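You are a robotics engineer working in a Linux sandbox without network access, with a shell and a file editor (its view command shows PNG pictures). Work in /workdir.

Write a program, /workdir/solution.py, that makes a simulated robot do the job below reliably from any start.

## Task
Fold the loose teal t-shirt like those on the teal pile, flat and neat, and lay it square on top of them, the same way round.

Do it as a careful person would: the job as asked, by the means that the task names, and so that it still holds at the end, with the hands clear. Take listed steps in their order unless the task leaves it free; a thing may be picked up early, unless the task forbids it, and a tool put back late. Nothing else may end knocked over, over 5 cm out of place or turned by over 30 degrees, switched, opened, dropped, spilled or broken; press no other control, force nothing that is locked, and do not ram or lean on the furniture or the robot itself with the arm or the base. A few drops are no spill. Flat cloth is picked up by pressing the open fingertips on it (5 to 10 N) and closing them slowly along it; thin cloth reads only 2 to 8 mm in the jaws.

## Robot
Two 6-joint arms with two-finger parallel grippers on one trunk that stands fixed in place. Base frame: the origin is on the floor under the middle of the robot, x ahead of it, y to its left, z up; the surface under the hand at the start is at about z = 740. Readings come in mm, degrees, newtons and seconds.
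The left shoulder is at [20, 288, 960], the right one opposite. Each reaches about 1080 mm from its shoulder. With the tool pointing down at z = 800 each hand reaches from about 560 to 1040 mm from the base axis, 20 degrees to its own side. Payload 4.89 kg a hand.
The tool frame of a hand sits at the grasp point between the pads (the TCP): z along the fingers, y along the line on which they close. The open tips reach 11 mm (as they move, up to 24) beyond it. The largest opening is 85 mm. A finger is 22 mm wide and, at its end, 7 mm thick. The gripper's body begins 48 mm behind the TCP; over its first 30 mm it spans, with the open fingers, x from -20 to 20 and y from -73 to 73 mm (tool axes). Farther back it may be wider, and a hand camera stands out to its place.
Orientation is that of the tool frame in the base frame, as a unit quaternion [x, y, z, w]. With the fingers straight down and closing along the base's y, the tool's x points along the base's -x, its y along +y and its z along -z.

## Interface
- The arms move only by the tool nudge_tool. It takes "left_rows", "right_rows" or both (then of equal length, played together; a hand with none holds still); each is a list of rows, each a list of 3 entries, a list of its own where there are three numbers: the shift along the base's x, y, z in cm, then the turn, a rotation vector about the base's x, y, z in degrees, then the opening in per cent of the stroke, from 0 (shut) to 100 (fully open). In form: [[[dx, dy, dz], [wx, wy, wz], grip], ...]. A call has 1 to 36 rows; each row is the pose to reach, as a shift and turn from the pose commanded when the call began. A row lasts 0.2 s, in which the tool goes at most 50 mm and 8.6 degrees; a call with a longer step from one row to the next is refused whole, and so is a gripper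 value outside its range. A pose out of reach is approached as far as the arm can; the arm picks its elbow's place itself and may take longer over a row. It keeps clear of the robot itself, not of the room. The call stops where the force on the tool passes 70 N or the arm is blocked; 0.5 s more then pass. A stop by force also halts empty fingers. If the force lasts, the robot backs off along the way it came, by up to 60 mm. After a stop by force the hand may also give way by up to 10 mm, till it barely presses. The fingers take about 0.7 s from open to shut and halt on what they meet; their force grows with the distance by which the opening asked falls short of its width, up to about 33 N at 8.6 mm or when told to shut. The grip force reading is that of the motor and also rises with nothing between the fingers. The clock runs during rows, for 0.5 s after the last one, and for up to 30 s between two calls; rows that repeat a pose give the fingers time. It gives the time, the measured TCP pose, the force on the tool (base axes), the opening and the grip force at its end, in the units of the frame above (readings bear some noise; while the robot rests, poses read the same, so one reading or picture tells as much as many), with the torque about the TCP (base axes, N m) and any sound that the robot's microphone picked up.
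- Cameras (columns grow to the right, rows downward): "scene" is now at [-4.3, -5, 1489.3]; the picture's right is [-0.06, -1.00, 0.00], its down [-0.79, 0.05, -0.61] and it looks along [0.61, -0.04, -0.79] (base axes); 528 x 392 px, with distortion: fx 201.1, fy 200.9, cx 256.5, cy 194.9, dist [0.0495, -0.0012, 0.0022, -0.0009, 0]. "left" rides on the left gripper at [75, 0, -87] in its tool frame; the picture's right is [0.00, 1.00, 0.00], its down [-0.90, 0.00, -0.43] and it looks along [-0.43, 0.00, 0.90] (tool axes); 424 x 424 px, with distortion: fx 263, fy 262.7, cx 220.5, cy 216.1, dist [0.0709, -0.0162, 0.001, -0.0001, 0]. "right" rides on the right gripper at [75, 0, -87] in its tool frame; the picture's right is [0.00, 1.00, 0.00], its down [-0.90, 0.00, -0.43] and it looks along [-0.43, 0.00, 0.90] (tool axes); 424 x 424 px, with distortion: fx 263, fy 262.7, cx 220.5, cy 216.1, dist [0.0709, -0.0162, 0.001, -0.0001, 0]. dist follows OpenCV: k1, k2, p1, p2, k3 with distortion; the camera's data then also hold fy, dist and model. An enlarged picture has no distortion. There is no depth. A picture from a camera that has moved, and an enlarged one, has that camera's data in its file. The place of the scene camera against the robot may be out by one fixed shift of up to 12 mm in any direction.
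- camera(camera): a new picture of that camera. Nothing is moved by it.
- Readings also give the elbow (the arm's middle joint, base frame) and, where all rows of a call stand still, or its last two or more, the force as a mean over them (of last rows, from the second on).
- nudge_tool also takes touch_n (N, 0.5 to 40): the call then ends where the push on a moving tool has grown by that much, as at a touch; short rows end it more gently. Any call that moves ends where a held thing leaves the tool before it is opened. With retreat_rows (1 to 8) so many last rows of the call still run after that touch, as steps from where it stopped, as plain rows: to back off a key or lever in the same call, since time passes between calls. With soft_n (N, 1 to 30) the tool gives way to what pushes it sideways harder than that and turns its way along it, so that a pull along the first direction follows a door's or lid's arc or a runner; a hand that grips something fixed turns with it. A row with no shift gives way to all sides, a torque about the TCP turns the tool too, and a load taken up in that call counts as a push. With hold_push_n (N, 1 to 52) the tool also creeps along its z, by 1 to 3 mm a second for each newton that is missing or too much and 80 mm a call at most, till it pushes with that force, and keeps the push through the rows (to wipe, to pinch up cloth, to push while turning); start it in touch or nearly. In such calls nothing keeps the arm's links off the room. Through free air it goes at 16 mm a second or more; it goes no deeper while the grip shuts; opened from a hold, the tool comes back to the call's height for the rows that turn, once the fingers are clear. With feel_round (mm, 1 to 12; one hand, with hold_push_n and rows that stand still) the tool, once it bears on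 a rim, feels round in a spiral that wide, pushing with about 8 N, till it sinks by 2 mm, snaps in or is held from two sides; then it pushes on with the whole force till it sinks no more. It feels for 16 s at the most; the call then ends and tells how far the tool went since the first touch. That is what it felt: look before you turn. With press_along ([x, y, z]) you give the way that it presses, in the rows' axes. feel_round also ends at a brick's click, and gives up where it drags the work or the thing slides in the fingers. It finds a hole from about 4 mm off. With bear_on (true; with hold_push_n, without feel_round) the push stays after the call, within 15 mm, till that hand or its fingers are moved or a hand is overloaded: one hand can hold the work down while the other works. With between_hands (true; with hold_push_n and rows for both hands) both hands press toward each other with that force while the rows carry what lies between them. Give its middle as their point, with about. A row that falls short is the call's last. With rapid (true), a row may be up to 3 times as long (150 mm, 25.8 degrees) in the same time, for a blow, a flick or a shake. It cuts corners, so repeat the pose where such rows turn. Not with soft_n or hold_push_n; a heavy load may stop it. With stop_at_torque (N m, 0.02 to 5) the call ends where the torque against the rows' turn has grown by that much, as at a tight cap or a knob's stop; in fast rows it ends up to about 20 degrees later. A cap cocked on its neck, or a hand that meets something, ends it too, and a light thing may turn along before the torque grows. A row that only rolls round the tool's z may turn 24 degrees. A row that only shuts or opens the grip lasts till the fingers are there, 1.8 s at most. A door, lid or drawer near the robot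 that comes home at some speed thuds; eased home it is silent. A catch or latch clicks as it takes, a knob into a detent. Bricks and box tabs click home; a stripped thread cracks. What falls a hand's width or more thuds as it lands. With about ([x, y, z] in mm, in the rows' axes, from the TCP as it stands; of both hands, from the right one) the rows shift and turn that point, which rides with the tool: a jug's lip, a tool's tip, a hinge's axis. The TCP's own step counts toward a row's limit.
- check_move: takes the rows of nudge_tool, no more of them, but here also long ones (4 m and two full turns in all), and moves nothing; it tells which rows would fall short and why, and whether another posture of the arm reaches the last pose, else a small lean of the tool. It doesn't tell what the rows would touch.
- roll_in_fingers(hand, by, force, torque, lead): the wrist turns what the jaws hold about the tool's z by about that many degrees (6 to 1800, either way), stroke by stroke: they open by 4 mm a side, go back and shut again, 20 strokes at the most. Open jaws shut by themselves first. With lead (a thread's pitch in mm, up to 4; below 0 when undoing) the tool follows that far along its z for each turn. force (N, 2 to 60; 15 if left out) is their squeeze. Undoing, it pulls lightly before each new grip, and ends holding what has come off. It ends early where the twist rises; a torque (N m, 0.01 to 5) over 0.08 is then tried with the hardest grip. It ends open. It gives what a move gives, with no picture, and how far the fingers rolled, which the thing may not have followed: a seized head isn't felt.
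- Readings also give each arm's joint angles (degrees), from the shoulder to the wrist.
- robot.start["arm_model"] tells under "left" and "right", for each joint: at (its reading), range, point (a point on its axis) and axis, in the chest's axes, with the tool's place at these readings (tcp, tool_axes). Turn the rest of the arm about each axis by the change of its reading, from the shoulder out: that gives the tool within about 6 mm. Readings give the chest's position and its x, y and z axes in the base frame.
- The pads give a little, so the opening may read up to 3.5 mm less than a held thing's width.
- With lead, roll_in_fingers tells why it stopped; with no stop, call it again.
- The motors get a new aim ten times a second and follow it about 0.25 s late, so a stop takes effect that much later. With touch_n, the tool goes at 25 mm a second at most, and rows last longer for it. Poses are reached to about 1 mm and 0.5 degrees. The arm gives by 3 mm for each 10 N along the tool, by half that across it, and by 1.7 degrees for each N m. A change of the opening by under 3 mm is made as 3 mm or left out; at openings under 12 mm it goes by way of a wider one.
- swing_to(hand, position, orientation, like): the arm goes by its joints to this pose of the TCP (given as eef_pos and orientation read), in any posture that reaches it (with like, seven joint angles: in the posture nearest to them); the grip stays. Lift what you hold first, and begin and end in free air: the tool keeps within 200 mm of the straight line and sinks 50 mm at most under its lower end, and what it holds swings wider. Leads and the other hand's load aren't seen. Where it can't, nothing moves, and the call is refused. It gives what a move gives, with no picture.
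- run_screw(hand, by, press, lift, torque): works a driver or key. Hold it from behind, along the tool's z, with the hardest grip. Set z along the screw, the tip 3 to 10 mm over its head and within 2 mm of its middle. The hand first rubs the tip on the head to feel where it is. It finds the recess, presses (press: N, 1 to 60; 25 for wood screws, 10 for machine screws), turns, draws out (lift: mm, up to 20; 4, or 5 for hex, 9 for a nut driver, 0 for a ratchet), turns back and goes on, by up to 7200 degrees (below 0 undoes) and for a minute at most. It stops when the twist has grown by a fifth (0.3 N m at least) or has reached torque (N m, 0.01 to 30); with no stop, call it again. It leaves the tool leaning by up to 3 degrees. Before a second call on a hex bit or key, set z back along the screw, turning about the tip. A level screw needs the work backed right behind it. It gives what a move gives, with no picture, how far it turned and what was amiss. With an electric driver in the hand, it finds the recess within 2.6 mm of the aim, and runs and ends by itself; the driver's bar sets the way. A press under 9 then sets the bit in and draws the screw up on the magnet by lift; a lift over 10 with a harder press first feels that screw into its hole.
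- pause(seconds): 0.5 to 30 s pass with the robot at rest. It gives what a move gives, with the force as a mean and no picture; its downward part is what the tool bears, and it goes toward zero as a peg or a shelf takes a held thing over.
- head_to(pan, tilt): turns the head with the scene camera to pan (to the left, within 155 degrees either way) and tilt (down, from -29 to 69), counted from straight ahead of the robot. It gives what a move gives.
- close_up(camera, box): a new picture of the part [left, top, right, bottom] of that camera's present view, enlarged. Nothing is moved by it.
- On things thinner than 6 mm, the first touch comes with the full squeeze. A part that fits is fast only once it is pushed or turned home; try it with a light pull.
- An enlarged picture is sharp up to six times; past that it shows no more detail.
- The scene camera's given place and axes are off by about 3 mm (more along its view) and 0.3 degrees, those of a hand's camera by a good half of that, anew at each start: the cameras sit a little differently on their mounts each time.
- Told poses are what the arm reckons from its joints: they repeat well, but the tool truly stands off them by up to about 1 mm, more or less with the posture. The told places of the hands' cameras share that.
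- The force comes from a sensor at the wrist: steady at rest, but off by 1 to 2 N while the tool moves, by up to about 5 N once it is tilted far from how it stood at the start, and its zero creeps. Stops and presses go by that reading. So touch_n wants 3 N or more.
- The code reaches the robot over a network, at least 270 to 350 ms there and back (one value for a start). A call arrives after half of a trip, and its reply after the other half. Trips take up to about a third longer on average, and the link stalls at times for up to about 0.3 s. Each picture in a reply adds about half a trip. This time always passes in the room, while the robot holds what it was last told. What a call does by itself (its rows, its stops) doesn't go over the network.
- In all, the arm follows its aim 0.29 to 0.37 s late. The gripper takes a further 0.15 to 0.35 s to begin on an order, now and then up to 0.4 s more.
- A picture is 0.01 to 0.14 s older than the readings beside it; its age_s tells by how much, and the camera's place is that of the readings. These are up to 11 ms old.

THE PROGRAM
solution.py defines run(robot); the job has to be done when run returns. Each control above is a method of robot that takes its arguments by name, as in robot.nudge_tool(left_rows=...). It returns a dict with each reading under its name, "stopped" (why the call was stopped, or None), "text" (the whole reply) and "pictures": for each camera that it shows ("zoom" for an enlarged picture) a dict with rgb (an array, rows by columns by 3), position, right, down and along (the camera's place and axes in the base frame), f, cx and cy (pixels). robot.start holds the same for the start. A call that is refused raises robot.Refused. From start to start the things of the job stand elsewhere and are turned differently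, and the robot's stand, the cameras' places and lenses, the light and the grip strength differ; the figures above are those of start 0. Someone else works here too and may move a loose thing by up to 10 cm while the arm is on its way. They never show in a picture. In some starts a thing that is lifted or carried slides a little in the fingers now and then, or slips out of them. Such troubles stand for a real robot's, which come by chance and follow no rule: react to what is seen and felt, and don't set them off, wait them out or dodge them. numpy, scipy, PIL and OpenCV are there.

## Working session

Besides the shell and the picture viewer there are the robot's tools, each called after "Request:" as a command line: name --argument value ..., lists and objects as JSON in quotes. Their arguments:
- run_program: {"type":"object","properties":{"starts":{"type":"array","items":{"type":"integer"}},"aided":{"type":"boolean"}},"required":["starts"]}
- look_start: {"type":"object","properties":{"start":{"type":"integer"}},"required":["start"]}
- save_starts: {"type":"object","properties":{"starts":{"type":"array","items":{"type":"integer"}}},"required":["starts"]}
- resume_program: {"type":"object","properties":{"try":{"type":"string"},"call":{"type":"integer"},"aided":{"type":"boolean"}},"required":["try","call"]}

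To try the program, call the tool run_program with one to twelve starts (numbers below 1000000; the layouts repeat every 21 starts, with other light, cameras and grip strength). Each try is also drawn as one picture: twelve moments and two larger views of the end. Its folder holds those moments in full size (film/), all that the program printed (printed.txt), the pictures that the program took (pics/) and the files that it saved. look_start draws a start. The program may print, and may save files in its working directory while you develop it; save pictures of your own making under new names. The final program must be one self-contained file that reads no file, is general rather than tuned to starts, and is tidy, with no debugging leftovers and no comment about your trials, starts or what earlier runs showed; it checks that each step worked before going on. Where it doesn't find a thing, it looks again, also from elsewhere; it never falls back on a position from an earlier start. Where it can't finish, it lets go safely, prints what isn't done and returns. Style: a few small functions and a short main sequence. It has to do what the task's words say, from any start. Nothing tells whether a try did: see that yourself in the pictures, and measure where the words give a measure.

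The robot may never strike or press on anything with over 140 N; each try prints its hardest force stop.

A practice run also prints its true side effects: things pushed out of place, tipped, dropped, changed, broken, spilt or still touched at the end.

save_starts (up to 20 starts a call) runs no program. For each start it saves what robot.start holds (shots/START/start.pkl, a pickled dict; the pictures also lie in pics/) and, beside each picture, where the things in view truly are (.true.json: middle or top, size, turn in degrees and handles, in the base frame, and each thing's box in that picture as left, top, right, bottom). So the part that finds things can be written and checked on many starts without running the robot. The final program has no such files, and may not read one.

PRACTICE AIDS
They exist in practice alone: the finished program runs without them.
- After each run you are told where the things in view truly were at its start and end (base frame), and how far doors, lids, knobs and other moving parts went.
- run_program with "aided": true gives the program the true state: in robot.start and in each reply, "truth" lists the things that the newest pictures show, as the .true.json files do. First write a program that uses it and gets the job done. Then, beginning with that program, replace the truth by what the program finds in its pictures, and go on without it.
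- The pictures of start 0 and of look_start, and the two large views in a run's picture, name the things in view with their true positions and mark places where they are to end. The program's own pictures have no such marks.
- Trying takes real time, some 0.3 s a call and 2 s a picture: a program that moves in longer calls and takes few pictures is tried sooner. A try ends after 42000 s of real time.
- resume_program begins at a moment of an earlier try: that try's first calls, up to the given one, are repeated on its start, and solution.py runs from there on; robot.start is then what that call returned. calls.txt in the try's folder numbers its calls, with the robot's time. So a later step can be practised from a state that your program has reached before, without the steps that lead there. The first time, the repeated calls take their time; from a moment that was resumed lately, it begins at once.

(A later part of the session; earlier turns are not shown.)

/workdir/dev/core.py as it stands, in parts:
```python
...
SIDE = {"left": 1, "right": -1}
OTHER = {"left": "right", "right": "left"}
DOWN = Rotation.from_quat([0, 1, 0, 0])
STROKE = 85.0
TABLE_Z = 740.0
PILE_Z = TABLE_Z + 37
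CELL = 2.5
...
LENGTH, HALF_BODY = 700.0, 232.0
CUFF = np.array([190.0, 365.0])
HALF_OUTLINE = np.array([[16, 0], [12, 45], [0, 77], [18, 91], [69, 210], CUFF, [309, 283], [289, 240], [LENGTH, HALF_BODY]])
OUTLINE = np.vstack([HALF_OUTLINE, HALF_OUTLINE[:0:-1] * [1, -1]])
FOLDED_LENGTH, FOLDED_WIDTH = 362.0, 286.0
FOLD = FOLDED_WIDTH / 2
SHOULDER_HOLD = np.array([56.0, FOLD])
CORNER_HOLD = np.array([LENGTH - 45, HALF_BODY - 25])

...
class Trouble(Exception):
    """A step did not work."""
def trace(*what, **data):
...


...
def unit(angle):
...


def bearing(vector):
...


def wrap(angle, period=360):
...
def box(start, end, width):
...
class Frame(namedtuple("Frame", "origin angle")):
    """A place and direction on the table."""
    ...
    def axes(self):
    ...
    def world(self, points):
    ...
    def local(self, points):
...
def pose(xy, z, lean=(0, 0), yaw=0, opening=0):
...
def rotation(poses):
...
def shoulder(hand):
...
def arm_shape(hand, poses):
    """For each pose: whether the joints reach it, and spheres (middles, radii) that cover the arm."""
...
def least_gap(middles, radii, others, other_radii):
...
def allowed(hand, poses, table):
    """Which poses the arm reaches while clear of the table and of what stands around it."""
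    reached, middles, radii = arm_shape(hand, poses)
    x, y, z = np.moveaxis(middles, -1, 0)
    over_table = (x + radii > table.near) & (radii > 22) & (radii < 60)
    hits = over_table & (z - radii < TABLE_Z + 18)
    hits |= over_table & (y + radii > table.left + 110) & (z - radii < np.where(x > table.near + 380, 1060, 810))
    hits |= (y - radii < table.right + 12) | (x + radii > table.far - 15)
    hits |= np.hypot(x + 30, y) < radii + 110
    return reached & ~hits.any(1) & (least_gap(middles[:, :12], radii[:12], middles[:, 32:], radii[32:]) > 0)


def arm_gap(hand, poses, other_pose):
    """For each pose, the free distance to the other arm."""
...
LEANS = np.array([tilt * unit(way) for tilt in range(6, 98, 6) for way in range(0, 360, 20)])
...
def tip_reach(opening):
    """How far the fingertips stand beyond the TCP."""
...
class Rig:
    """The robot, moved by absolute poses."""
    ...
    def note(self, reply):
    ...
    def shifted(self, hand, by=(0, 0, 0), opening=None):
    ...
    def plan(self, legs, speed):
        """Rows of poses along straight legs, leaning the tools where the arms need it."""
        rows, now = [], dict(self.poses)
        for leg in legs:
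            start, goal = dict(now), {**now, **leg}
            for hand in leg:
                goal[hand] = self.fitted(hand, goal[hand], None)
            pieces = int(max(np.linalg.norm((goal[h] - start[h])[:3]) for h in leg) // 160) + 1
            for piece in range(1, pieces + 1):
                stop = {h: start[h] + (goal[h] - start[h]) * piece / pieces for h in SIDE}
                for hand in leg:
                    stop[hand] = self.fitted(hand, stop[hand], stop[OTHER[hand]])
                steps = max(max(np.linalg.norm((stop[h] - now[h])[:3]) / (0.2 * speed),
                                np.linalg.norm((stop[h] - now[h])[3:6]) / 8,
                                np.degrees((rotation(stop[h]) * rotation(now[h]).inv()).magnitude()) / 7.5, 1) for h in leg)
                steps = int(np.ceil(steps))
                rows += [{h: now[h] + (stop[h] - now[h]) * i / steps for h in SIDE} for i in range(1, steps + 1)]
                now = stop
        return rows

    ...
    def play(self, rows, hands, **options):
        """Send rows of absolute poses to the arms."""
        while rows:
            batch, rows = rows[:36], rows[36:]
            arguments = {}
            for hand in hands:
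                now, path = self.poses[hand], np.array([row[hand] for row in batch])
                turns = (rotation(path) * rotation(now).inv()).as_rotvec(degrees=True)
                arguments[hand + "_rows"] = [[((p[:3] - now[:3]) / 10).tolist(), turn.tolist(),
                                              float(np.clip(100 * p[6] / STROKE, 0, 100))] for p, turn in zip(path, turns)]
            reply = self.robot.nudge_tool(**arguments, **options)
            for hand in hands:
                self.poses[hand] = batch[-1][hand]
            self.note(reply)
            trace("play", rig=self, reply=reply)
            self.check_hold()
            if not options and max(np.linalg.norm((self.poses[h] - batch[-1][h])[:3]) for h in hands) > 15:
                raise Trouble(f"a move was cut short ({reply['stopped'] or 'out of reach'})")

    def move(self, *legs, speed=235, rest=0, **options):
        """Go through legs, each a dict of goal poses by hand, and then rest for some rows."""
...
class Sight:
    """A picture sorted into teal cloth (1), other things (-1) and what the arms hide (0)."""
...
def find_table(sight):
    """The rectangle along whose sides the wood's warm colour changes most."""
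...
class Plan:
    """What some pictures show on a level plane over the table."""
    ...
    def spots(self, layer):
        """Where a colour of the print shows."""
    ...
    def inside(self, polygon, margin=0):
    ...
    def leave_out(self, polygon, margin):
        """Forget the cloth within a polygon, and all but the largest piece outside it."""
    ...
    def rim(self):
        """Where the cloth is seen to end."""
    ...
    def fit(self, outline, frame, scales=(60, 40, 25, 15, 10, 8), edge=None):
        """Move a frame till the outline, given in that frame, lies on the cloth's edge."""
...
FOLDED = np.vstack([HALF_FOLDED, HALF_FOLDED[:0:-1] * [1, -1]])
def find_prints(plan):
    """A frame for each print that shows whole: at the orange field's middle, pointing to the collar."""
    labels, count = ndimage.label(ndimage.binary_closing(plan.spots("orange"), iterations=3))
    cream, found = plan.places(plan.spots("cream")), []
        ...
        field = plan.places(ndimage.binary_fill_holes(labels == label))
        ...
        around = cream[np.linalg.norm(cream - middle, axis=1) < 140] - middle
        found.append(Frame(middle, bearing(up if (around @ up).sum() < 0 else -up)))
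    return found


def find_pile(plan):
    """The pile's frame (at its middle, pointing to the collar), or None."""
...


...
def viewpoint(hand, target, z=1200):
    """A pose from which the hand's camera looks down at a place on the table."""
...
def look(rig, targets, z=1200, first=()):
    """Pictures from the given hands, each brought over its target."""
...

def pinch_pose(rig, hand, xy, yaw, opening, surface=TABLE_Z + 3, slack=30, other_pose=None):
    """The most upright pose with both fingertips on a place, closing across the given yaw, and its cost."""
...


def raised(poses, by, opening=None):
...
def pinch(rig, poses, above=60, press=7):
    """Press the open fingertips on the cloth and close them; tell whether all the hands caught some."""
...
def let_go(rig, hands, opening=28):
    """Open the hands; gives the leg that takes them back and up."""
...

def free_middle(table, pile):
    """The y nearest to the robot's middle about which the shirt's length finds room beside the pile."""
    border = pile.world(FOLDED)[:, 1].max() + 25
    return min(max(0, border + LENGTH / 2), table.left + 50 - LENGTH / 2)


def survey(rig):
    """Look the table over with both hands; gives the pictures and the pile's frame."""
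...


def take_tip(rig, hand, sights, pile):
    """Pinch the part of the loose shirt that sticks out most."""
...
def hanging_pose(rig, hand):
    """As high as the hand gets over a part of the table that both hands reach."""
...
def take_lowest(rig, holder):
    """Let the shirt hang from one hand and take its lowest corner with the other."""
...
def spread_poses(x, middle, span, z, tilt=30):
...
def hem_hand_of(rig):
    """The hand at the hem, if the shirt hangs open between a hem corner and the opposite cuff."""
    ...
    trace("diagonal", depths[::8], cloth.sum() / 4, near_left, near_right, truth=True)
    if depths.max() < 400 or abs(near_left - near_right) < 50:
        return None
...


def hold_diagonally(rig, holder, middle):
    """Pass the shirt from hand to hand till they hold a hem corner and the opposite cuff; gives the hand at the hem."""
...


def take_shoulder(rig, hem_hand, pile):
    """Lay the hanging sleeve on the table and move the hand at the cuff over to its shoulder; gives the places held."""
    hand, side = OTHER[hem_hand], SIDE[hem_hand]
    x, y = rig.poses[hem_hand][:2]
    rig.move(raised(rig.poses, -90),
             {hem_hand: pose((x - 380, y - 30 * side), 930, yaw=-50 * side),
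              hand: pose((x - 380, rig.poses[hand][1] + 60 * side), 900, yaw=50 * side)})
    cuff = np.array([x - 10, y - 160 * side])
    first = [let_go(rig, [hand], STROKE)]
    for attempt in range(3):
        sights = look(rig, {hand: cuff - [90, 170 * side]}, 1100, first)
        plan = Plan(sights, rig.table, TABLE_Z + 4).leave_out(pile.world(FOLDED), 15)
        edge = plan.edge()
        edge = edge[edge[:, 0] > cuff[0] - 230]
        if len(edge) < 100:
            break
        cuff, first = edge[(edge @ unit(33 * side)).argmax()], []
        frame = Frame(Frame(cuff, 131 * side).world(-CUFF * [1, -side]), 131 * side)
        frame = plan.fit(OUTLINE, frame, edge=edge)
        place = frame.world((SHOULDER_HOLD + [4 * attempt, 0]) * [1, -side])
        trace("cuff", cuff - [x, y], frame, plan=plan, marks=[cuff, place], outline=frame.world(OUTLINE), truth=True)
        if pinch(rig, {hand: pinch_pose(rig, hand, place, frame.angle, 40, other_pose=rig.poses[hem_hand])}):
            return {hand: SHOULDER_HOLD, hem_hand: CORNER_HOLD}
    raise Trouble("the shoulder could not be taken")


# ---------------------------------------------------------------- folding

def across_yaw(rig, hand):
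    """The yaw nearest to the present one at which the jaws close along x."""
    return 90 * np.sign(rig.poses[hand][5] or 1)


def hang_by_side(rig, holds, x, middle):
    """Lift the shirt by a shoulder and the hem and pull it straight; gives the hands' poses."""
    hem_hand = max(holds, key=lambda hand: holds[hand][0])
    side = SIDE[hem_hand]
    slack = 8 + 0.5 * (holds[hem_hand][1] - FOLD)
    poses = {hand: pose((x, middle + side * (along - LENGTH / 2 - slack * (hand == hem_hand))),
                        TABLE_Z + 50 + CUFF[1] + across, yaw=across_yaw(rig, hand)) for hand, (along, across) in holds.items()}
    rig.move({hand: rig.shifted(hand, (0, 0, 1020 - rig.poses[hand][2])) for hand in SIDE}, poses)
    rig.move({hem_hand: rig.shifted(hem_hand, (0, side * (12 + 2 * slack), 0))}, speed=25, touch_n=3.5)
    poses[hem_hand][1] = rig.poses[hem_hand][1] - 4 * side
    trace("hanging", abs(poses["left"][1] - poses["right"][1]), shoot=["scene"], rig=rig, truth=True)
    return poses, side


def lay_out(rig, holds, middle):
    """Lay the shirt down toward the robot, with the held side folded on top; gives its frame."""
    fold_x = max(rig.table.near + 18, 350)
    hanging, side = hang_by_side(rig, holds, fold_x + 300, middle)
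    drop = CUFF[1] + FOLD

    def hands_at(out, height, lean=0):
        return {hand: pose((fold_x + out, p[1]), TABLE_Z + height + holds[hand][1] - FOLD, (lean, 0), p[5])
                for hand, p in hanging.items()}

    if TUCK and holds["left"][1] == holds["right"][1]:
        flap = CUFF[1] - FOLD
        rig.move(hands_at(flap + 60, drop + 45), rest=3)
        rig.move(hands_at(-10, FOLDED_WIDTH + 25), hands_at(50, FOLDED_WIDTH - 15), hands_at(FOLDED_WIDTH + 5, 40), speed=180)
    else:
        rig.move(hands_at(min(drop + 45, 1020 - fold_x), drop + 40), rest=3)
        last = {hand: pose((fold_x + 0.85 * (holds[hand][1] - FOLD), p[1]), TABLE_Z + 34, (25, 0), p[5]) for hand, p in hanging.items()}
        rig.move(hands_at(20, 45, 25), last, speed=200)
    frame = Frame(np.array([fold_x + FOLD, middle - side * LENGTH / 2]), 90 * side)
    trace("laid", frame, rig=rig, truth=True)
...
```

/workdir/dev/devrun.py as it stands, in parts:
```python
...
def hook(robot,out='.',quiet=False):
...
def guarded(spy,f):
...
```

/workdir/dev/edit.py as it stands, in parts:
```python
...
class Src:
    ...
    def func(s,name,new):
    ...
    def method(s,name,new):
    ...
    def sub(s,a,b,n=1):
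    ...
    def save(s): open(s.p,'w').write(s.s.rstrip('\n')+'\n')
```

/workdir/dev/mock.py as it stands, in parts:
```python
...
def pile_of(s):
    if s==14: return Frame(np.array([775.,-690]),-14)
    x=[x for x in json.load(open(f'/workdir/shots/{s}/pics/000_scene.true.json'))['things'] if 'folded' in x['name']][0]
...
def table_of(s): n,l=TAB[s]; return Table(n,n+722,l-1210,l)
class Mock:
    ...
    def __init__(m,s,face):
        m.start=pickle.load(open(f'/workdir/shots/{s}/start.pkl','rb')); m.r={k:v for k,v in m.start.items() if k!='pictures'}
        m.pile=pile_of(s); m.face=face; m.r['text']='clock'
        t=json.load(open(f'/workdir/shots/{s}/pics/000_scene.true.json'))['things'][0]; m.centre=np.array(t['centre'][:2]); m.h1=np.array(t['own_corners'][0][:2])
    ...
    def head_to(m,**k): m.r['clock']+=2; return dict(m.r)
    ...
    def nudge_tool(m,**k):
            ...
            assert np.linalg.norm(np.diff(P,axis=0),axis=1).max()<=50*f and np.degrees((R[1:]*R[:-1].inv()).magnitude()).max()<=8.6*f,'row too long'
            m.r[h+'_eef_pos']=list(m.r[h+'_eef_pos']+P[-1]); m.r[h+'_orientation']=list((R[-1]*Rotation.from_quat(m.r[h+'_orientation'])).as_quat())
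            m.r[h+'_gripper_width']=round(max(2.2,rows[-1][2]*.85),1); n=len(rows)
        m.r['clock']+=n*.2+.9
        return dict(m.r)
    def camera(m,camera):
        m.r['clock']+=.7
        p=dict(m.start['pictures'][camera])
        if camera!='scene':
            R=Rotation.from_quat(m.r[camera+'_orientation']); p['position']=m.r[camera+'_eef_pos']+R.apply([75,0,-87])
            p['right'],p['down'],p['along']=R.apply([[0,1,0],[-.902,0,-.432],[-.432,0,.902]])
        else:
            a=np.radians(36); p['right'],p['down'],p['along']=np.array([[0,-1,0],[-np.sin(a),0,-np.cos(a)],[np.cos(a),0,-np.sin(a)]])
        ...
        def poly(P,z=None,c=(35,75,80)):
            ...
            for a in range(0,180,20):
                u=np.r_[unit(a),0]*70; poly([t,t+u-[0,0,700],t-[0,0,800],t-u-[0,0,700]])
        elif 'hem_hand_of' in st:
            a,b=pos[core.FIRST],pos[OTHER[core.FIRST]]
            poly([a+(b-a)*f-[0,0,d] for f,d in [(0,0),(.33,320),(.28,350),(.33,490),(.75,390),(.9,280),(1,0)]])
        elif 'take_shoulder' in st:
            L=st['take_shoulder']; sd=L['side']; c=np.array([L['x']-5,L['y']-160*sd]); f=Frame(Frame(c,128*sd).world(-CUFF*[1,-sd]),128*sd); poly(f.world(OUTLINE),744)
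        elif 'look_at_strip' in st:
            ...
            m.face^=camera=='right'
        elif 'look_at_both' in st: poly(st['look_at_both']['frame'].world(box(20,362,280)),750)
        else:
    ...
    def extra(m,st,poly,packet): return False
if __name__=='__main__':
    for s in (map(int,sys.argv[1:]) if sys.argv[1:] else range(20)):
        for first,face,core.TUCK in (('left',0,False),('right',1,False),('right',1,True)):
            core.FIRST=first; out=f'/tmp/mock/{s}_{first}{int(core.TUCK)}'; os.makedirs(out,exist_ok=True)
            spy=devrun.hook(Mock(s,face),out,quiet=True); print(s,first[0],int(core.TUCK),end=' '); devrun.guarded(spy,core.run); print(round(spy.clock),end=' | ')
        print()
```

View /tmp/a.png

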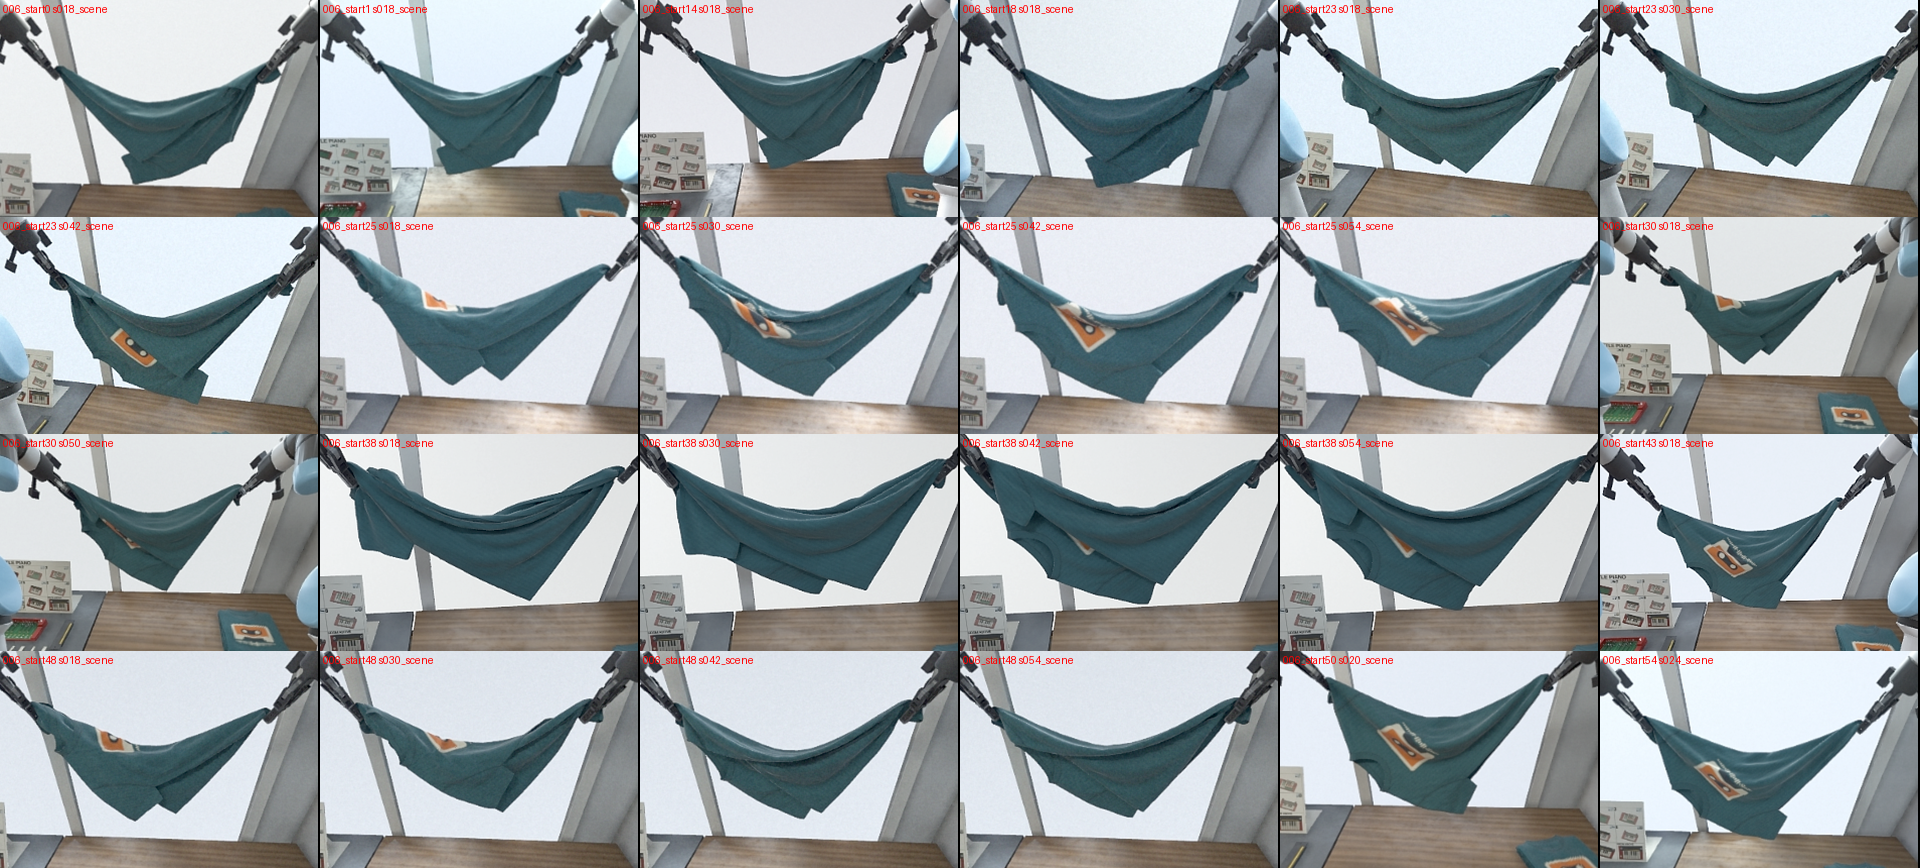

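```bash
cd /workdir/dev; python3 - <<'E'
from edit import Src
s=Src()
s.sub('''HALF_OUTLINE = np.array([[16, 0], [12, 45], [0, 77], [18, 91], [69, 210], CUFF''','''HALF_OUTLINE = np.array([[30, 0], [26, 45], [12, 77], [26, 91], [69, 210], CUFF''')
s.sub('''FOLDED_LENGTH, FOLDED_WIDTH = 362.0, 286.0
FOLD = FOLDED_WIDTH / 2
''','''FOLD, CROSS_FOLD = 136.0, 377.0
FOLDED_LENGTH = 358.0
PILE_SIZE = np.array([372.0, 286.0])
''')
s.sub('''    hits |= np.hypot(x + 30, y) < radii + 110
''','''    hits |= (np.hypot(x + 30, y) < radii + 110) | ((x - radii < 205) & (z - radii < 790))
''')
s.sub("radii[32:]) > 0)","radii[32:]) > 35)")
s.func('leaned','''
def leaned(hand, wanted, table, other_pose=None, beyond=0):
    """The pose with the least extra lean that brings the TCP, or a point beyond it, to the place; or None."""
    for extra in (np.zeros((1, 2)), LEANS[:72], LEANS[72:]):
        poses = np.tile(wanted, (len(extra), 1))
        poses[:, 3:5] += extra
        poses[:, :3] -= rotation(poses).apply([0, 0, beyond])
        poses = poses[allowed(hand, poses, table)]
        if len(poses) and other_pose is not None:
            poses = poses[arm_gap(hand, poses, other_pose) > 25]
        if len(poses):
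            return poses[0]
    return None


def grip_point(hand_pose):
    return hand_pose[:3] + rotation(hand_pose).apply([0, 0, GRIP_DEPTH])
''')
s.sub("STROKE = 85.0\n","STROKE = 85.0\nGRIP_DEPTH = 18.0\n")
s.method('fitted','''
    def fitted(self, hand, wanted, other_pose=None, beyond=0):
        found = leaned(hand, wanted, self.table, other_pose, beyond)
        if found is None and other_pose is not None:
            found = leaned(hand, wanted, self.table, None, beyond)
        if found is None:
            raise Trouble(f"the {hand} hand cannot reach {wanted[:3].round()}")
        return found
''')
s.sub("self.fitted(hand, goal[hand], None)","self.fitted(hand, goal[hand])")
s.sub('''            if not options and max(np.linalg.norm((self.poses[h] - batch[-1][h])[:3]) for h in hands) > 15:
                raise Trouble(f"a move was cut short ({reply['stopped'] or 'out of reach'})")
''','''            if "left the tool" in (reply["stopped"] or ""):
                reached = np.argmin([sum(np.linalg.norm((self.poses[h] - row[h])[:6]) for h in hands) for row in batch])
                rows = batch[reached:] + rows
            elif not options and max(np.linalg.norm((self.poses[h] - batch[-1][h])[:3]) for h in hands) > 15:
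                raise Trouble(f"a move was cut short ({reply['stopped'] or 'out of reach'})")
''')
s.func('find_pile','''
def find_pile(plan, near=None):
    """The pile's frame (at its middle, pointing to the collar), or None."""
    best = (0.5, None)
    for guess in find_prints(plan):
        if near is None or np.linalg.norm(guess.origin - near) < 160:
            frame = plan.fit(FOLDED, guess, (20, 12, 8, 5))
            band = plan.inside(frame.world(FOLDED), 14) & ~plan.inside(frame.world(FOLDED), -14)
            share = (band & plan.rim()).sum() * CELL / (2 * PILE_SIZE.sum())
            trace("pile", guess, frame, share)
            if share > best[0]:
                best = (share, frame)
    return best[1]
''')
s.sub('''"""A frame for each print that shows whole: at the orange field's middle, pointing to the collar."""''','''"""For each print that shows whole, the frame of a folded shirt that bears it."""''')
s.sub('''        found.append(Frame(middle, bearing(up if (around @ up).sum() < 0 else -up)))''','''        up = up if (around @ up).sum() < 0 else -up
        found.append(Frame(middle + 18 * up, bearing(up)))''')
s.func('pinch_pose','''
def pinch_pose(rig, hand, xy, yaw, opening, surface=TABLE_Z + 3, slack=30, other_pose=None, lean=(0, 0)):
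    """A pose with both fingertips on a place, closing across the yaw and leaning as nearly as wished."""
    tilts, turns, flips = (v.ravel() for v in np.meshgrid(range(-48, 49, 6), range(-slack, slack + 1, 10), (0, 180)))
    yaws = wrap(yaw + turns + flips)
    ways, reach = unit(yaws).T, tip_reach(opening)
    cosines, sines = unit(tilts)
    poses = np.c_[xy - ways * (reach * sines)[:, None], surface + reach * cosines + 11 * abs(sines),
                  ways * tilts[:, None], yaws, np.full(len(yaws), opening)]
    poses = poses[np.argsort(abs(tilts - ways @ lean) + 0.6 * abs(turns) + 0.05 * abs(yaws))]
    good = allowed(hand, poses, rig.table) & allowed(hand, poses + [0, 0, 70, 0, 0, 0, 0], rig.table)
    if other_pose is not None:
        good &= arm_gap(hand, poses, other_pose) > 25
    if not good.any():
        raise Trouble(f"the {hand} hand cannot pinch at {np.round(xy)}")
    return poses[good.argmax()]
''')
s.func('free_middle','''
def free_middle(table, pile):
    """The y nearest to the robot's middle about which the shirt's length finds room beside the pile."""
    return max(pile.world(FOLDED)[:, 1].max() + 14 + LENGTH / 2, min(0, table.left - LENGTH / 2))
''')
s.sub("    if depths.max() < 400 or abs(near_left - near_right) < 50:","    if depths.max() < 380 or abs(near_left - near_right) < 70:")
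s.func('hold_diagonally','''
def hands_apart(rig):
    return np.linalg.norm((rig.poses["left"] - rig.poses["right"])[:3])


def stretch_out(rig, middle):
    """Bring both hands level over the far part of the table and draw the cloth between them taut."""
    span = hands_apart(rig) + 10
    rig.move(spread_poses(front_line(rig.table) + 490, min(middle / 2, rig.table.left - span / 2), span, 1330))
    rig.move({hand: rig.shifted(hand, (0, 45 * side, 0)) for hand, side in SIDE.items()}, speed=25, touch_n=3.5)


def hand_over(rig, holder):
    """Leave the shirt hanging from the other hand."""
    span, top = hands_apart(rig), hanging_pose(rig, OTHER[holder])
    level = spread_poses(top[0], top[1], 0.8 * span, 1370, 60)
    under = level[holder].copy()
    under[:3] = top[:3] + np.array([0, 0.42 * SIDE[holder], -0.72]) * span
    rig.move(level, {OTHER[holder]: top, holder: under})
    let_go(rig, [holder], STROKE)


def hold_diagonally(rig, holder, middle):
    """Pass the shirt from hand to hand till they hold a hem corner and the opposite cuff; gives the hand at the hem."""
    for attempt in range(3):
        if attempt:
            hand_over(rig, holder)
            holder = OTHER[holder]
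        take_lowest(rig, holder)
        trace("span", hands_apart(rig))
        if hands_apart(rig) > 630:
            stretch_out(rig, middle)
            hem_hand = hem_hand_of(rig)
            if hem_hand:
                return hem_hand
    raise Trouble("the shirt did not open out")
''')
s.sub('''def survey(rig):''','''def front_line(table):
    """The x up to which the shirt is laid toward the robot."""
    return max(table.near + 22, 340)


def survey(rig):''')
s.func('take_shoulder','''
def take_shoulder(rig, hem_hand, pile):
    """Lay the hanging sleeve on the table and move the hand at the cuff over to its shoulder; gives the places held."""
    hand, side = OTHER[hem_hand], SIDE[hem_hand]
    x, y = rig.poses[hem_hand][:2]
    laid = spread_poses(front_line(rig.table) + 10, (y + rig.poses[hand][1]) / 2, hands_apart(rig) - 30, 845, 0)
    rig.move(raised(rig.poses, -85), laid)
    cuff = np.array([x - 30, y - 200 * side])
    first = [let_go(rig, [hand], STROKE)]
    for attempt in range(3):
        sights = look(rig, {hand: cuff - [90, 170 * side]}, 1100, first)
        plan = Plan(sights, rig.table, TABLE_Z + 4).leave_out(pile.world(FOLDED), 15)
        edge = plan.edge()
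        edge = edge[edge[:, 0] > cuff[0] - 230]
        if len(edge) < 100:
            break
        cuff, first = edge[(edge @ unit(33 * side)).argmax()], []
        frame = Frame(Frame(cuff, 133 * side).world(-CUFF * [1, -side]), 133 * side)
        frame = plan.fit(OUTLINE, frame, edge=edge)
        place = frame.world((SHOULDER_HOLD + [4 * attempt, 0]) * [1, -side])
        trace("cuff", cuff - [x, y], frame, plan=plan, marks=[cuff, place], outline=frame.world(OUTLINE), truth=True)
        if pinch(rig, {hand: pinch_pose(rig, hand, place, frame.angle, 40, slack=50, other_pose=rig.poses[hem_hand])}):
            return {hand: SHOULDER_HOLD, hem_hand: CORNER_HOLD}
    raise Trouble("the shoulder could not be taken")
''')
s.sub("CORNER_HOLD = np.array([LENGTH - 45, HALF_BODY - 25])","CORNER_HOLD = np.array([LENGTH - 16, HALF_BODY - 25])")
i=s.s.index('# ---------------------------------------------------------------- folding')
s.s=s.s[:i]+'''# ---------------------------------------------------------------- folding

def lay_out(rig, holds, middle):
    """Lift the shirt by a shoulder and the hem and lay it toward the robot, the held side folded on top; gives its frame."""
    hem_hand = max(holds, key=lambda hand: holds[hand][0])
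    side, front, drop = SIDE[hem_hand], front_line(rig.table), CUFF[1] + FOLD
    yaws = {hand: 90 * np.sign(rig.poses[hand][5] or 1) for hand in SIDE}

    def hands_at(out, height, lean=0, flap=(0, 1)):
        return {hand: pose((front + out + flap[0] * (across - FOLD), middle + side * (along - LENGTH / 2) + 7 * SIDE[hand]),
                           TABLE_Z + height + flap[1] * (across - FOLD), (lean, 0), yaws[hand])
                for hand, (along, across) in holds.items()}

    rig.move({hand: rig.shifted(hand, (0, -8 * SIDE[hand], 1020 - rig.poses[hand][2])) for hand in SIDE},
             hands_at(330, drop + 55), hands_at(min(drop + 40, min(1020, rig.table.far - 50) - front), drop + 50), rest=3)
    trace("hanging", hands_apart(rig), shoot=["scene"], rig=rig, truth=True)
    rig.move(raised(rig.poses, -25), hands_at(20, 45, 25), hands_at(0, 34, 25, (0.85, 0)), speed=200)
    frame = Frame(np.array([front + FOLD, middle - side * LENGTH / 2]), 90 * side)
    trace("laid", frame, rig=rig, truth=True)
    return frame


def look_at_shirt(rig, frame, pile, first, farther=0):
    ends = sorted((frame.world([along, 0]) + [farther, 0] for along in (140, LENGTH - 140)), key=lambda p: -p[1])
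    sights = look(rig, dict(zip(SIDE, ends)), first=first)
    return Plan(sights, rig.table, TABLE_Z + 5).leave_out(pile.world(FOLDED), 12)


def pinch_places(rig, places, yaw, opening, surface=TABLE_Z + 2, slack=30, leans=None):
    """Pinch a place with each hand; the hand that has to stretch more chooses its pose first."""
    poses = {}
    for hand in sorted(places, key=lambda h: -np.linalg.norm(places[h] - shoulder(h)[:2])):
        poses[hand] = pinch_pose(rig, hand, places[hand], yaw, opening, surface, slack, poses.get(OTHER[hand]),
                                 leans[hand] if leans else (0, 0))
    if not pinch(rig, poses) and not pinch(rig, poses, press=10):
        raise Trouble("a pinch caught no cloth")


def ends_of_line(plan, frame, across):
    """Where the cloth begins and ends along a line of a frame."""
    along, aside = frame.local(plan.places(plan.cloth)).T
    along = along[abs(aside - across) < 6]
    if not len(along):
        raise Trouble("the shirt does not lie as expected")
    return np.array([along.min(), along.max()])


def sides_at(plan, frame, along):
    """Where the cloth begins and ends across a frame."""
    return ends_of_line(plan, Frame(frame.origin, frame.angle + 90), -along)


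def by_side(frame, points):
    """Two points of the shirt's frame, each given to the hand on its side."""
    return dict(zip(SIDE, sorted(np.array(points), key=lambda p: -frame.world(p)[1])))


def take_fold_line(rig, plan, frame, sign):
    """Pinch both ends of one side's fold line; gives the places held."""
    start, end = ends_of_line(plan, frame, sign * FOLD)
    points = by_side(frame, [(start + 15, sign * FOLD), (end - 14, sign * FOLD)])
    pinch_places(rig, {hand: frame.world(p) for hand, p in points.items()}, frame.angle, 40)
    return {hand: p * [1, sign] for hand, p in points.items()}


def turn_over(rig, line, short, height):
    """Carry the pinched cloth over a fold line, whose frame points to the hands, and let it go."""
    middles, ends = {}, {}
    landings = {hand: line.world(line.local(grip_point(start)[:2]) * [-1, 1] + [short, 0]) for hand, start in rig.poses.items()}
    for hand in sorted(SIDE, key=lambda h: -np.linalg.norm(landings[h] - shoulder(h)[:2])):
        start = rig.poses[hand]
        wanted = pose(landings[hand], TABLE_Z + height, 30 * unit(line.angle), start[5])
        ends[hand] = rig.fitted(hand, wanted, ends.get(OTHER[hand]), GRIP_DEPTH)
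        middles[hand] = (start + ends[hand]) / 2 + [0, 0, 0.55 * line.local(start[:2])[0], 0, 0, 0, 0]
    rig.move(raised(rig.poses, 12), middles, raised(ends, 15), ends, speed=170)
    trace("flap", shoot=["scene"], rig=rig, truth=True)
    return let_go(rig, SIDE)


def lay_face_down(rig, holds, middle, pile):
    """Lay the shirt out, turning it over till it lies flat on its face; gives what is seen and its frame."""
    for _ in range(4):
        frame = lay_out(rig, holds, middle)
        far = np.sign(frame.axes[1, 0])
        plan = look_at_shirt(rig, frame, pile, [let_go(rig, SIDE)], 40)
        outline = np.c_[OUTLINE[:, 0], far * np.maximum(OUTLINE[:, 1], -FOLD)]
        edge = plan.edge()
        frame = plan.fit(outline, frame, edge=edge[far * frame.local(edge)[:, 1] > -90])
        shown = (plan.spots("orange") & plan.cloth).sum() * CELL ** 2 / 100
        misfit = plan.misfit(frame.world(outline), 20)
        trace("one side", frame, shown, misfit, plan=plan, outline=frame.world(outline), truth=True)
        if shown < 3 and misfit.sum() < 40:
            return plan, frame
        if misfit.sum() > 100:
            break
        holds = take_fold_line(rig, plan, frame, far)
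    raise Trouble("the shirt would not lie flat")


def fold_far_side(rig, plan, frame):
    """Fold the far side in, parallel to the near edge."""
    far = np.sign(frame.axes[1, 0])
    edge = frame.local(plan.edge()) * [1, far]
    cuff, corner = edge[(edge @ unit(92)).argmax()], edge[(edge @ unit(45)).argmax()]
    points = by_side(frame, np.array([cuff + [0, -24], corner + [-14, -16]]) * [1, far])
    alongs = np.linspace(100, LENGTH - 60, 8)
    slope, near = np.polyfit(alongs - CROSS_FOLD, [(far * sides_at(plan, frame, along)).min() for along in alongs], 1)
    across, slant = np.clip(near + 2 * FOLD + 2, FOLD - 14, FOLD + 14), np.clip(np.degrees(slope), -2.5, 2.5)
    trace("near edge", near, np.degrees(slope))
    pinch_places(rig, {hand: frame.world(p) for hand, p in points.items()}, frame.angle, 40, slack=90)
    return turn_over(rig, Frame(frame.world([CROSS_FOLD, far * across]), frame.angle + far * (90 + slant)), 24, 25)


def look_at_strip(rig, frame, pile, first):
    plan = look_at_shirt(rig, frame, pile, first)
    outline = np.clip(OUTLINE, [0, -FOLD - 2], [LENGTH, FOLD + 2])
    frame = plan.fit(outline, frame)
    misfit = plan.misfit(frame.world(outline), 15)
    trace("both sides", frame, misfit, np.array([sides_at(plan, frame, a) for a in range(80, 700, 100)]).T,
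          plan=plan, outline=frame.world(outline), truth=True)
    if misfit.sum() > 40:
        raise Trouble("the sides did not fold in neatly")
    return plan, frame


def fold_in_half(rig, plan, frame):
    """Carry the strip's right end over to the left; gives the fold's frame, which points to the open end."""
    line = Frame(frame.world([CROSS_FOLD, 0]), frame.angle + 180 * ((frame.axes[0, 1] > 0) != HEM_OVER))
    end = np.mean([ends_of_line(plan, line, across)[1] for across in (-110, 110)]) - 20
    corners = line.world([[end, across] for across in sides_at(plan, line, end - 30) + [END_INSET, -END_INSET]])
    places = min((dict(zip(SIDE, order)) for order in (corners, corners[::-1])),
                 key=lambda places: max(np.linalg.norm(p - way * line.axes[0] - shoulder(hand)[:2])
                                        for hand, p in places.items() for way in (0, 2 * end)))
    pinch_places(rig, places, line.angle + 90, 50, TABLE_Z + 4, slack=90)
    return Frame(line.origin, line.angle + 180), turn_over(rig, line, 45, 32)


# ---------------------------------------------------------------- stacking

def parked(hand):
    return {hand: pose((450, 400 * SIDE[hand]), 1150, opening=STROKE)}


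def look_at_pile(rig, near, first=(), z=PILE_Z):
    for shift in ([-20, 0], [-80, 50], [40, 50]):
        sights = look(rig, {"right": near + shift}, first=first)
        pile, first = find_pile(Plan(sights, rig.table, z), near), ()
        if pile:
            return pile
    raise Trouble("the pile is not in sight")


def push_path(table, pile, axis, distance):
    """The right hand's poses for sliding the pile along one of its axes with the open fingers, or None."""
    way = pile.angle + 90 * axis + 180 * (distance < 0)
    face, travel = pile.origin - unit(way) * PILE_SIZE[axis] / 2, abs(distance)
    for tilt in range(8, -41, -4):
        size = 11 * abs(unit(tilt)).sum()
        for yaw in sorted((wrap(way), wrap(way + 180)), key=abs):
            path = np.array([pose(face + unit(way) * (along - size), TABLE_Z + size + height, tilt * unit(way), yaw, STROKE)
                             for along, height in ((-34, 120), (-34, 50), (-34, 5), (travel, 5), (travel - 30, 5), (travel - 30, 120))])
            if allowed("right", path, table).all():
                return [{"right": p} for p in path]
    return None


def slide_pile(rig, pile, goal, axes, z=PILE_Z):
    """Slide the pile to a goal, along one of its axes at a time; gives where it is then."""
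    for axis in axes + axes:
        pile = Frame(pile.origin, goal.angle)
        distance = pile.local(goal.origin)[axis]
        path = abs(distance) > 20 and push_path(rig.table, pile, axis, distance)
        if path:
            trace("push", axis, distance)
            rig.move({**path[0], **parked("left")}, path[1])
            rig.move(path[2], speed=25, touch_n=12)
            if rig.poses["right"][2] > path[2]["right"][2] + 12:
                pile = look_at_pile(rig, pile.origin, path[:1], z)
                continue
            rig.move(path[3], speed=110)
            pile = look_at_pile(rig, pile.origin + distance * pile.axes[axis], path[4:], z)
    if np.linalg.norm(pile.origin - goal.origin) > 35:
        raise Trouble("the pile could not be slid into place")


def fold_holds(rig, frame, span, z, tilts=None, twists=None):
    """Poses that hold the fold with its middle at a frame's origin and the print facing along the frame."""
    poses = {}
    for hand, side in SIDE.items():
        xy = frame.world([0, side * span / 2])
        heading = bearing(xy - shoulder(hand)[:2]) + 12 * side
        yaw = np.clip(frame.angle + (twists[hand] if twists else -90), heading - 155, heading + 155)
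        tilt = tilts[hand] if tilts else -side * INWARD
        poses[hand] = rig.fitted(hand, pose(xy, z, tilt * frame.axes[1], yaw), poses.get(OTHER[hand]), GRIP_DEPTH)
    return poses


def laying_frames(pile):
    """Where the fold is held as the collar touches the pile, and where it is let go."""
    return [Frame(pile.world([along, 0]), pile.angle) for along in (190, -147)]


def can_lay(rig, pile):
    try:
        for frame, z in zip(laying_frames(pile), (CARRY_Z, RELEASE_Z)):
            fold_holds(rig, frame, 2 * (FOLD - INSET), z)
    except Trouble:
        return False
    return True


def working_place(rig, pile, fold):
    """The nearest place at which both hands reach the whole pile and from which it can be slid back."""
    shifts = [(a, b) for a in (0, *range(30, 271, 15)) for b in (0, *range(30, 421, 15))]
    for nearer, left in sorted(shifts, key=lambda shift: sum(shift) + 70 * np.count_nonzero(shift)):
        corner, goal = (Frame(pile.world([along, left]), pile.angle) for along in (0, -nearer))
        outline = goal.world(FOLDED)
        pushes = [(pile, 1, left), (corner, 0, -nearer), (goal, 0, nearer), (corner, 1, -left)]
        if (outline[:, 0].min() > rig.table.near - 30 and (not left or fold.local(outline)[:, 0].max() < -45)
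                and can_lay(rig, Frame(goal.origin + [15, -20], goal.angle))
                and all(push_path(rig.table, *push) for push in pushes if push[2])):
            return goal
    raise Trouble("the pile is out of both hands' reach")


def lift_by_fold(rig, places, facing, pile, surface):
    """Pinch the fold at two places, leaning the tools as they will lean over the pile, and let the shirt hang."""
    top = fold_holds(rig, laying_frames(pile)[0], 2 * (FOLD - INSET), CARRY_Z)
    leans = {hand: unit(facing + 90) * np.clip(top[hand][3:5] @ pile.axes[1] + side * INWARD, -36 * (side > 0), 36 * (side < 0))
             for hand, side in SIDE.items()}
    places = sorted(places, key=lambda place: -place @ unit(facing + 90))
    pinch_places(rig, dict(zip(SIDE, places)), facing + 90, FOLD_OPENING, surface, 20, leans)


def take_packet(rig, fold, facing, pile):
    """Look at the folded shirt and the pile afresh and pinch the fold; gives the pile's frame."""
    sights = look(rig, {"left": fold.world([100, 0])}, 1150, [parked("right")])
    plan = Plan(sights, rig.table, TABLE_Z + 10).leave_out(pile.world(FOLDED), 12)
    outline = box(0, FOLDED_LENGTH - 20, 2 * FOLD + 6)
    fold = plan.fit(outline, fold)
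    places = [fold.world([ends_of_line(plan, fold, across)[0] + 16, across]) for across in sides_at(plan, fold, 50) + [INSET, -INSET]]
    trace("packet", fold, plan.misfit(fold.world(outline), 20), np.array([ends_of_line(plan, fold, a) for a in (-110, -77, 0, 77, 110)]).T,
          np.array([sides_at(plan, fold, a) for a in (30, 150, 270)]).T, plan=plan, marks=places, outline=fold.world(outline), truth=True)
    lift_by_fold(rig, places, facing, pile, TABLE_Z + 6)


def lay_on_pile(rig, facing, pile):
    """Lift the shirt by its pinched fold, bring it over the pile's collar end and lay it down toward the robot."""
    points = np.array([grip_point(rig.poses[hand])[:2] for hand in SIDE])
    start, span = Frame(points.mean(0), facing), np.linalg.norm(points[0] - points[1]) + 3
    twists = {hand: rig.poses[hand][5] - facing for hand in SIDE}
    level = {hand: rig.poses[hand][3:5] @ start.axes[1] for hand in SIDE}
    inward = {hand: level[hand] - side * INWARD for hand, side in SIDE.items()}
    top, end = laying_frames(pile)
    way = [Frame(start.origin + (top.origin - start.origin) * t, facing + (top.angle - facing) * t) for t in np.linspace(0, 1, 6)]
    rig.move(raised(rig.poses, 30), fold_holds(rig, start, span, CARRY_Z, inward, twists), speed=200)
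    trace("lifted", shoot=["scene"], rig=rig, truth=True)
    rig.move(*[fold_holds(rig, frame, span, CARRY_Z, inward, twists) for frame in way[1:]], speed=180, rest=5)
    trace("over", shoot=["scene"], rig=rig, truth=True)
    halfway = Frame((top.origin + end.origin) / 2, pile.angle)
    rig.move(raised(rig.poses, -20), fold_holds(rig, halfway, span, (CARRY_Z + RELEASE_Z) / 2 - 5, inward, twists),
             fold_holds(rig, end, span, RELEASE_Z, level, twists), speed=160)
    trace("down", shoot=["scene"], rig=rig, truth=True)
    return let_go(rig, SIDE)


def look_at_stack(rig, pile, first):
    """How the shirt lies on the pile: the frame that its print gives, and the area (cm2) that sticks out."""
    sights = look(rig, {"right": pile.origin - [20, 0]}, first=[*first, parked("left")])
    plan = Plan(sights, rig.table, PILE_Z + 16)
    prints = find_prints(plan)
    outline = pile.world(box(-183, 177, PILE_SIZE[1]))
    outside = plan.misfit(outline, 12)[0]
    trace("stacked", [(pile.local(p.origin), wrap(p.angle - pile.angle)) for p in prints], outside,
          plan=plan, outline=outline, truth=True, shoot=["scene"], rig=rig)
    return (prints[0] if prints else None), outside


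CARRY_Z, RELEASE_Z = PILE_Z + FOLDED_LENGTH + 5, PILE_Z + 24
INSET, INWARD, FOLD_OPENING, END_INSET, HEM_OVER, AGAIN = 45, 0, 55, 24, False, None


def fold_shirt(rig, hand, sights, pile):
    """Open the loose shirt out and fold it on the table; gives its fold's frame and the bearing from collar to hem."""
    middle = free_middle(rig.table, pile)
    rig.note(rig.robot.head_to(pan=float(bearing([700, middle / 2])), tilt=38))
    take_tip(rig, hand, sights, pile)
    hem_hand = hold_diagonally(rig, hand, middle)
    holds = take_shoulder(rig, hem_hand, pile)
    plan, frame = lay_face_down(rig, holds, middle, pile)
    plan, frame = look_at_strip(rig, frame, pile, [fold_far_side(rig, plan, frame)])
    fold, clear = fold_in_half(rig, plan, frame)
    rig.move(clear, {**parked("left"), "right": viewpoint("right", pile.origin - [20, 0])})
    return fold, wrap(frame.angle)


def run(robot):
    global INSET, INWARD
    rig = Rig(robot)
    rig.table = find_table(Sight(robot.start["pictures"]["scene"], rig.poses))
    sights, home = survey(rig)
    fold, facing = fold_shirt(rig, "left", sights, home)
    pile = home = look_at_pile(rig, home.origin)
    goal = working_place(rig, home, fold)
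    trace("goal", home, home.local(goal.origin))
    if np.linalg.norm(goal.origin - home.origin) > 1:
        slide_pile(rig, home, goal, (1, 0))
        pile = look_at_pile(rig, goal.origin)
    take_packet(rig, fold, facing, pile)
    shirt, outside = look_at_stack(rig, pile, [lay_on_pile(rig, facing, pile)])
    if AGAIN and shirt:
        INSET, INWARD = AGAIN
        lift_by_fold(rig, [pile.world([-183 + 16, pile.local(shirt.world([-170, 0]))[1] + s * (FOLD + 4 - INSET)]) for s in (1, -1)], pile.angle, pile, PILE_Z + 8)
        shirt, outside = look_at_stack(rig, pile, [lay_on_pile(rig, pile.angle, pile)])
    if np.linalg.norm(goal.origin - home.origin) > 1:
        slide_pile(rig, pile, home, (0, 1), PILE_Z + 12)
        look_at_stack(rig, home, [])
'''
s.save()
E
python3 - <<'E'
import re
p='/workdir/dev/mock.py'; s=open(p).read()
s=s.replace("Frame(np.array([775.,-690]),-14)","Frame(np.array([788.,-701]),-13.5)")
s=s.replace("a,b=pos[core.FIRST],pos[OTHER[core.FIRST]]","a,b=pos[m.hem],pos[OTHER[m.hem]]")
s=s.replace("c=np.array([L['x']-5,L['y']-160*sd]); f=Frame(Frame(c,128*sd).world(-CUFF*[1,-sd]),128*sd)","c=np.array([L['x']-15,L['y']-190*sd]); f=Frame(Frame(c,138*sd).world(-CUFF*[1,-sd]),138*sd)")
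s=s.replace("        elif 'look_at_both' in st: poly(st['look_at_both']['frame'].world(box(20,362,280)),750)","        elif 'take_packet' in st: poly(st['take_packet']['fold'].world(box(0,345,280)),750)\n        elif 'look_at_pile' in st or 'look_at_stack' in st: pass")
s=s.replace("m.pile=pile_of(s); m.face=face;","m.pile=pile_of(s); m.face=face; m.hem=('left','right')[face]; m.r['stopped']=None; m.gap=(999,''); m.table=table_of(s); m.bad=set();")
s=s.replace("""        m.r['clock']+=n*.2+.9
""","""        m.r['clock']+=n*.2+.9
        st={f.function:f.frame.f_locals for f in insp.stack(0)}; who=[f for f in st if f not in('nudge_tool','call','play','move','look','pinch','pinch_places','shut','let_go')][0]
        B={h:np.array([r.get(h,st['play']['self'].poses[h]) for r in st['play']['batch']]) for h in SIDE}
        g=least_gap(*arm_shape('left',B['left'])[1:],*arm_shape('right',B['right'])[1:]).min(); m.gap=min(m.gap,(round(g),who))
        for h in SIDE:
            if h+'_rows' in k and not allowed(h,B[h],m.table._replace(far=m.table.far+5,right=m.table.right-5)).all(): m.bad.add(h[0]+':'+who)
        if who=='slide_pile' and st['move']['speed']==110:
            L=st['slide_pile']; m.pile=Frame(m.pile.origin+L['distance']*m.pile.axes[L['axis']],m.pile.angle); print('push',L['axis'],round(L['distance']),end=' ')
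""")
s=s.replace("            m.r[h+'_eef_pos']=list(","            if k.get('touch_n')==3.5: P*=.5\n            m.r[h+'_eef_pos']=list(")
s=s.replace("t+u-[0,0,700],t-[0,0,800],t-u-[0,0,700]","t+u-[0,0,600],t-[0,0,700],t-u-[0,0,600]")
s=s[:s.index("if __name__")]+"""if __name__=='__main__':
    for k in ('INSET','INWARD','HEM_OVER','AGAIN'):
        if k in os.environ: setattr(core,k,eval(os.environ[k]))
    for s in (map(int,sys.argv[1:]) if sys.argv[1:] else range(20)):
        for face in eval(os.environ.get('FACES','[0]')):
            out=f'/tmp/mock/{s}_{face}'; os.makedirs(out,exist_ok=True); m=Mock(s,face)
            spy=devrun.hook(m,out,quiet=True); print(s,face,end=' '); devrun.guarded(spy,core.run); print(round(spy.clock),m.gap,*m.bad)
"""
open(p,'w').write(s)
E
cat m.sh; time sh m.sh
```

```text
(python mock.py 0 1 2 3 4 5 6 7 8 9 > /tmp/m1.txt 2>&1 &  python mock.py 10 11 12 13 14 15 16 17 18 19 > /tmp/m2.txt 2>&1; wait); cat /tmp/m1.txt /tmp/m2.txt | tr -d '\n' | sed 's/| \([0-9]* l 0\)/\n\1/g'; echo
0 0 143 (33, 'turn_over') l:lay_out1 0 push 1 210 push 0 -90 push 0 90 push 1 -210 200 (9, 'fold_in_half')2 0 142 (27, 'lay_on_pile') l:lay_out r:turn_over3 0 142 (35, 'turn_over') l:lay_out4 0 140 (29, 'turn_over') r:turn_over5 0 push 1 120 push 1 -120 175 (32, 'turn_over') l:lay_out6 0 141 (24, 'lay_on_pile') l:lay_out r:turn_over7 0 143 (26, 'turn_over') r:turn_over8 0 FAILED Trouble("the pile is out of both hands' reach")106 (40, 'fold_in_half') r:turn_over9 0 push 1 120 push 0 -165 push 0 165 push 1 -120 199 (37, 'fold_in_half')10 0 push 1 225 push 1 -225 175 (12, 'fold_in_half') l:look_at_shirt l:lay_out11 0 push 1 60 push 1 -60 174 (30, 'turn_over') l:look_at_stack l:lay_out12 0 142 (26, 'turn_over') l:look_at_stack l:lay_out13 0 push 1 30 push 1 -30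 170 (41, 'turn_over')14 0 push 1 330 push 0 -239 push 0 240 push 1 -329 208 (29, 'fold_shirt') r:look_at_shirt15 0 141 (32, 'turn_over') r:turn_over l:lay_on_pile l:lay_out16 0 push 1 60 push 1 -60 171 (39, 'turn_over')17 0 push 1 195 push 1 -195 177 (17, 'take_lowest') l:fold_in_half l:turn_over18 0 140 (29, 'turn_over') r:turn_over19 0 140 (25, 'turn_over') r:look_at_shirt r:turn_over l:lay_out
real	0m42.968s
user	1m19.076s
sys	0m1.677s
```

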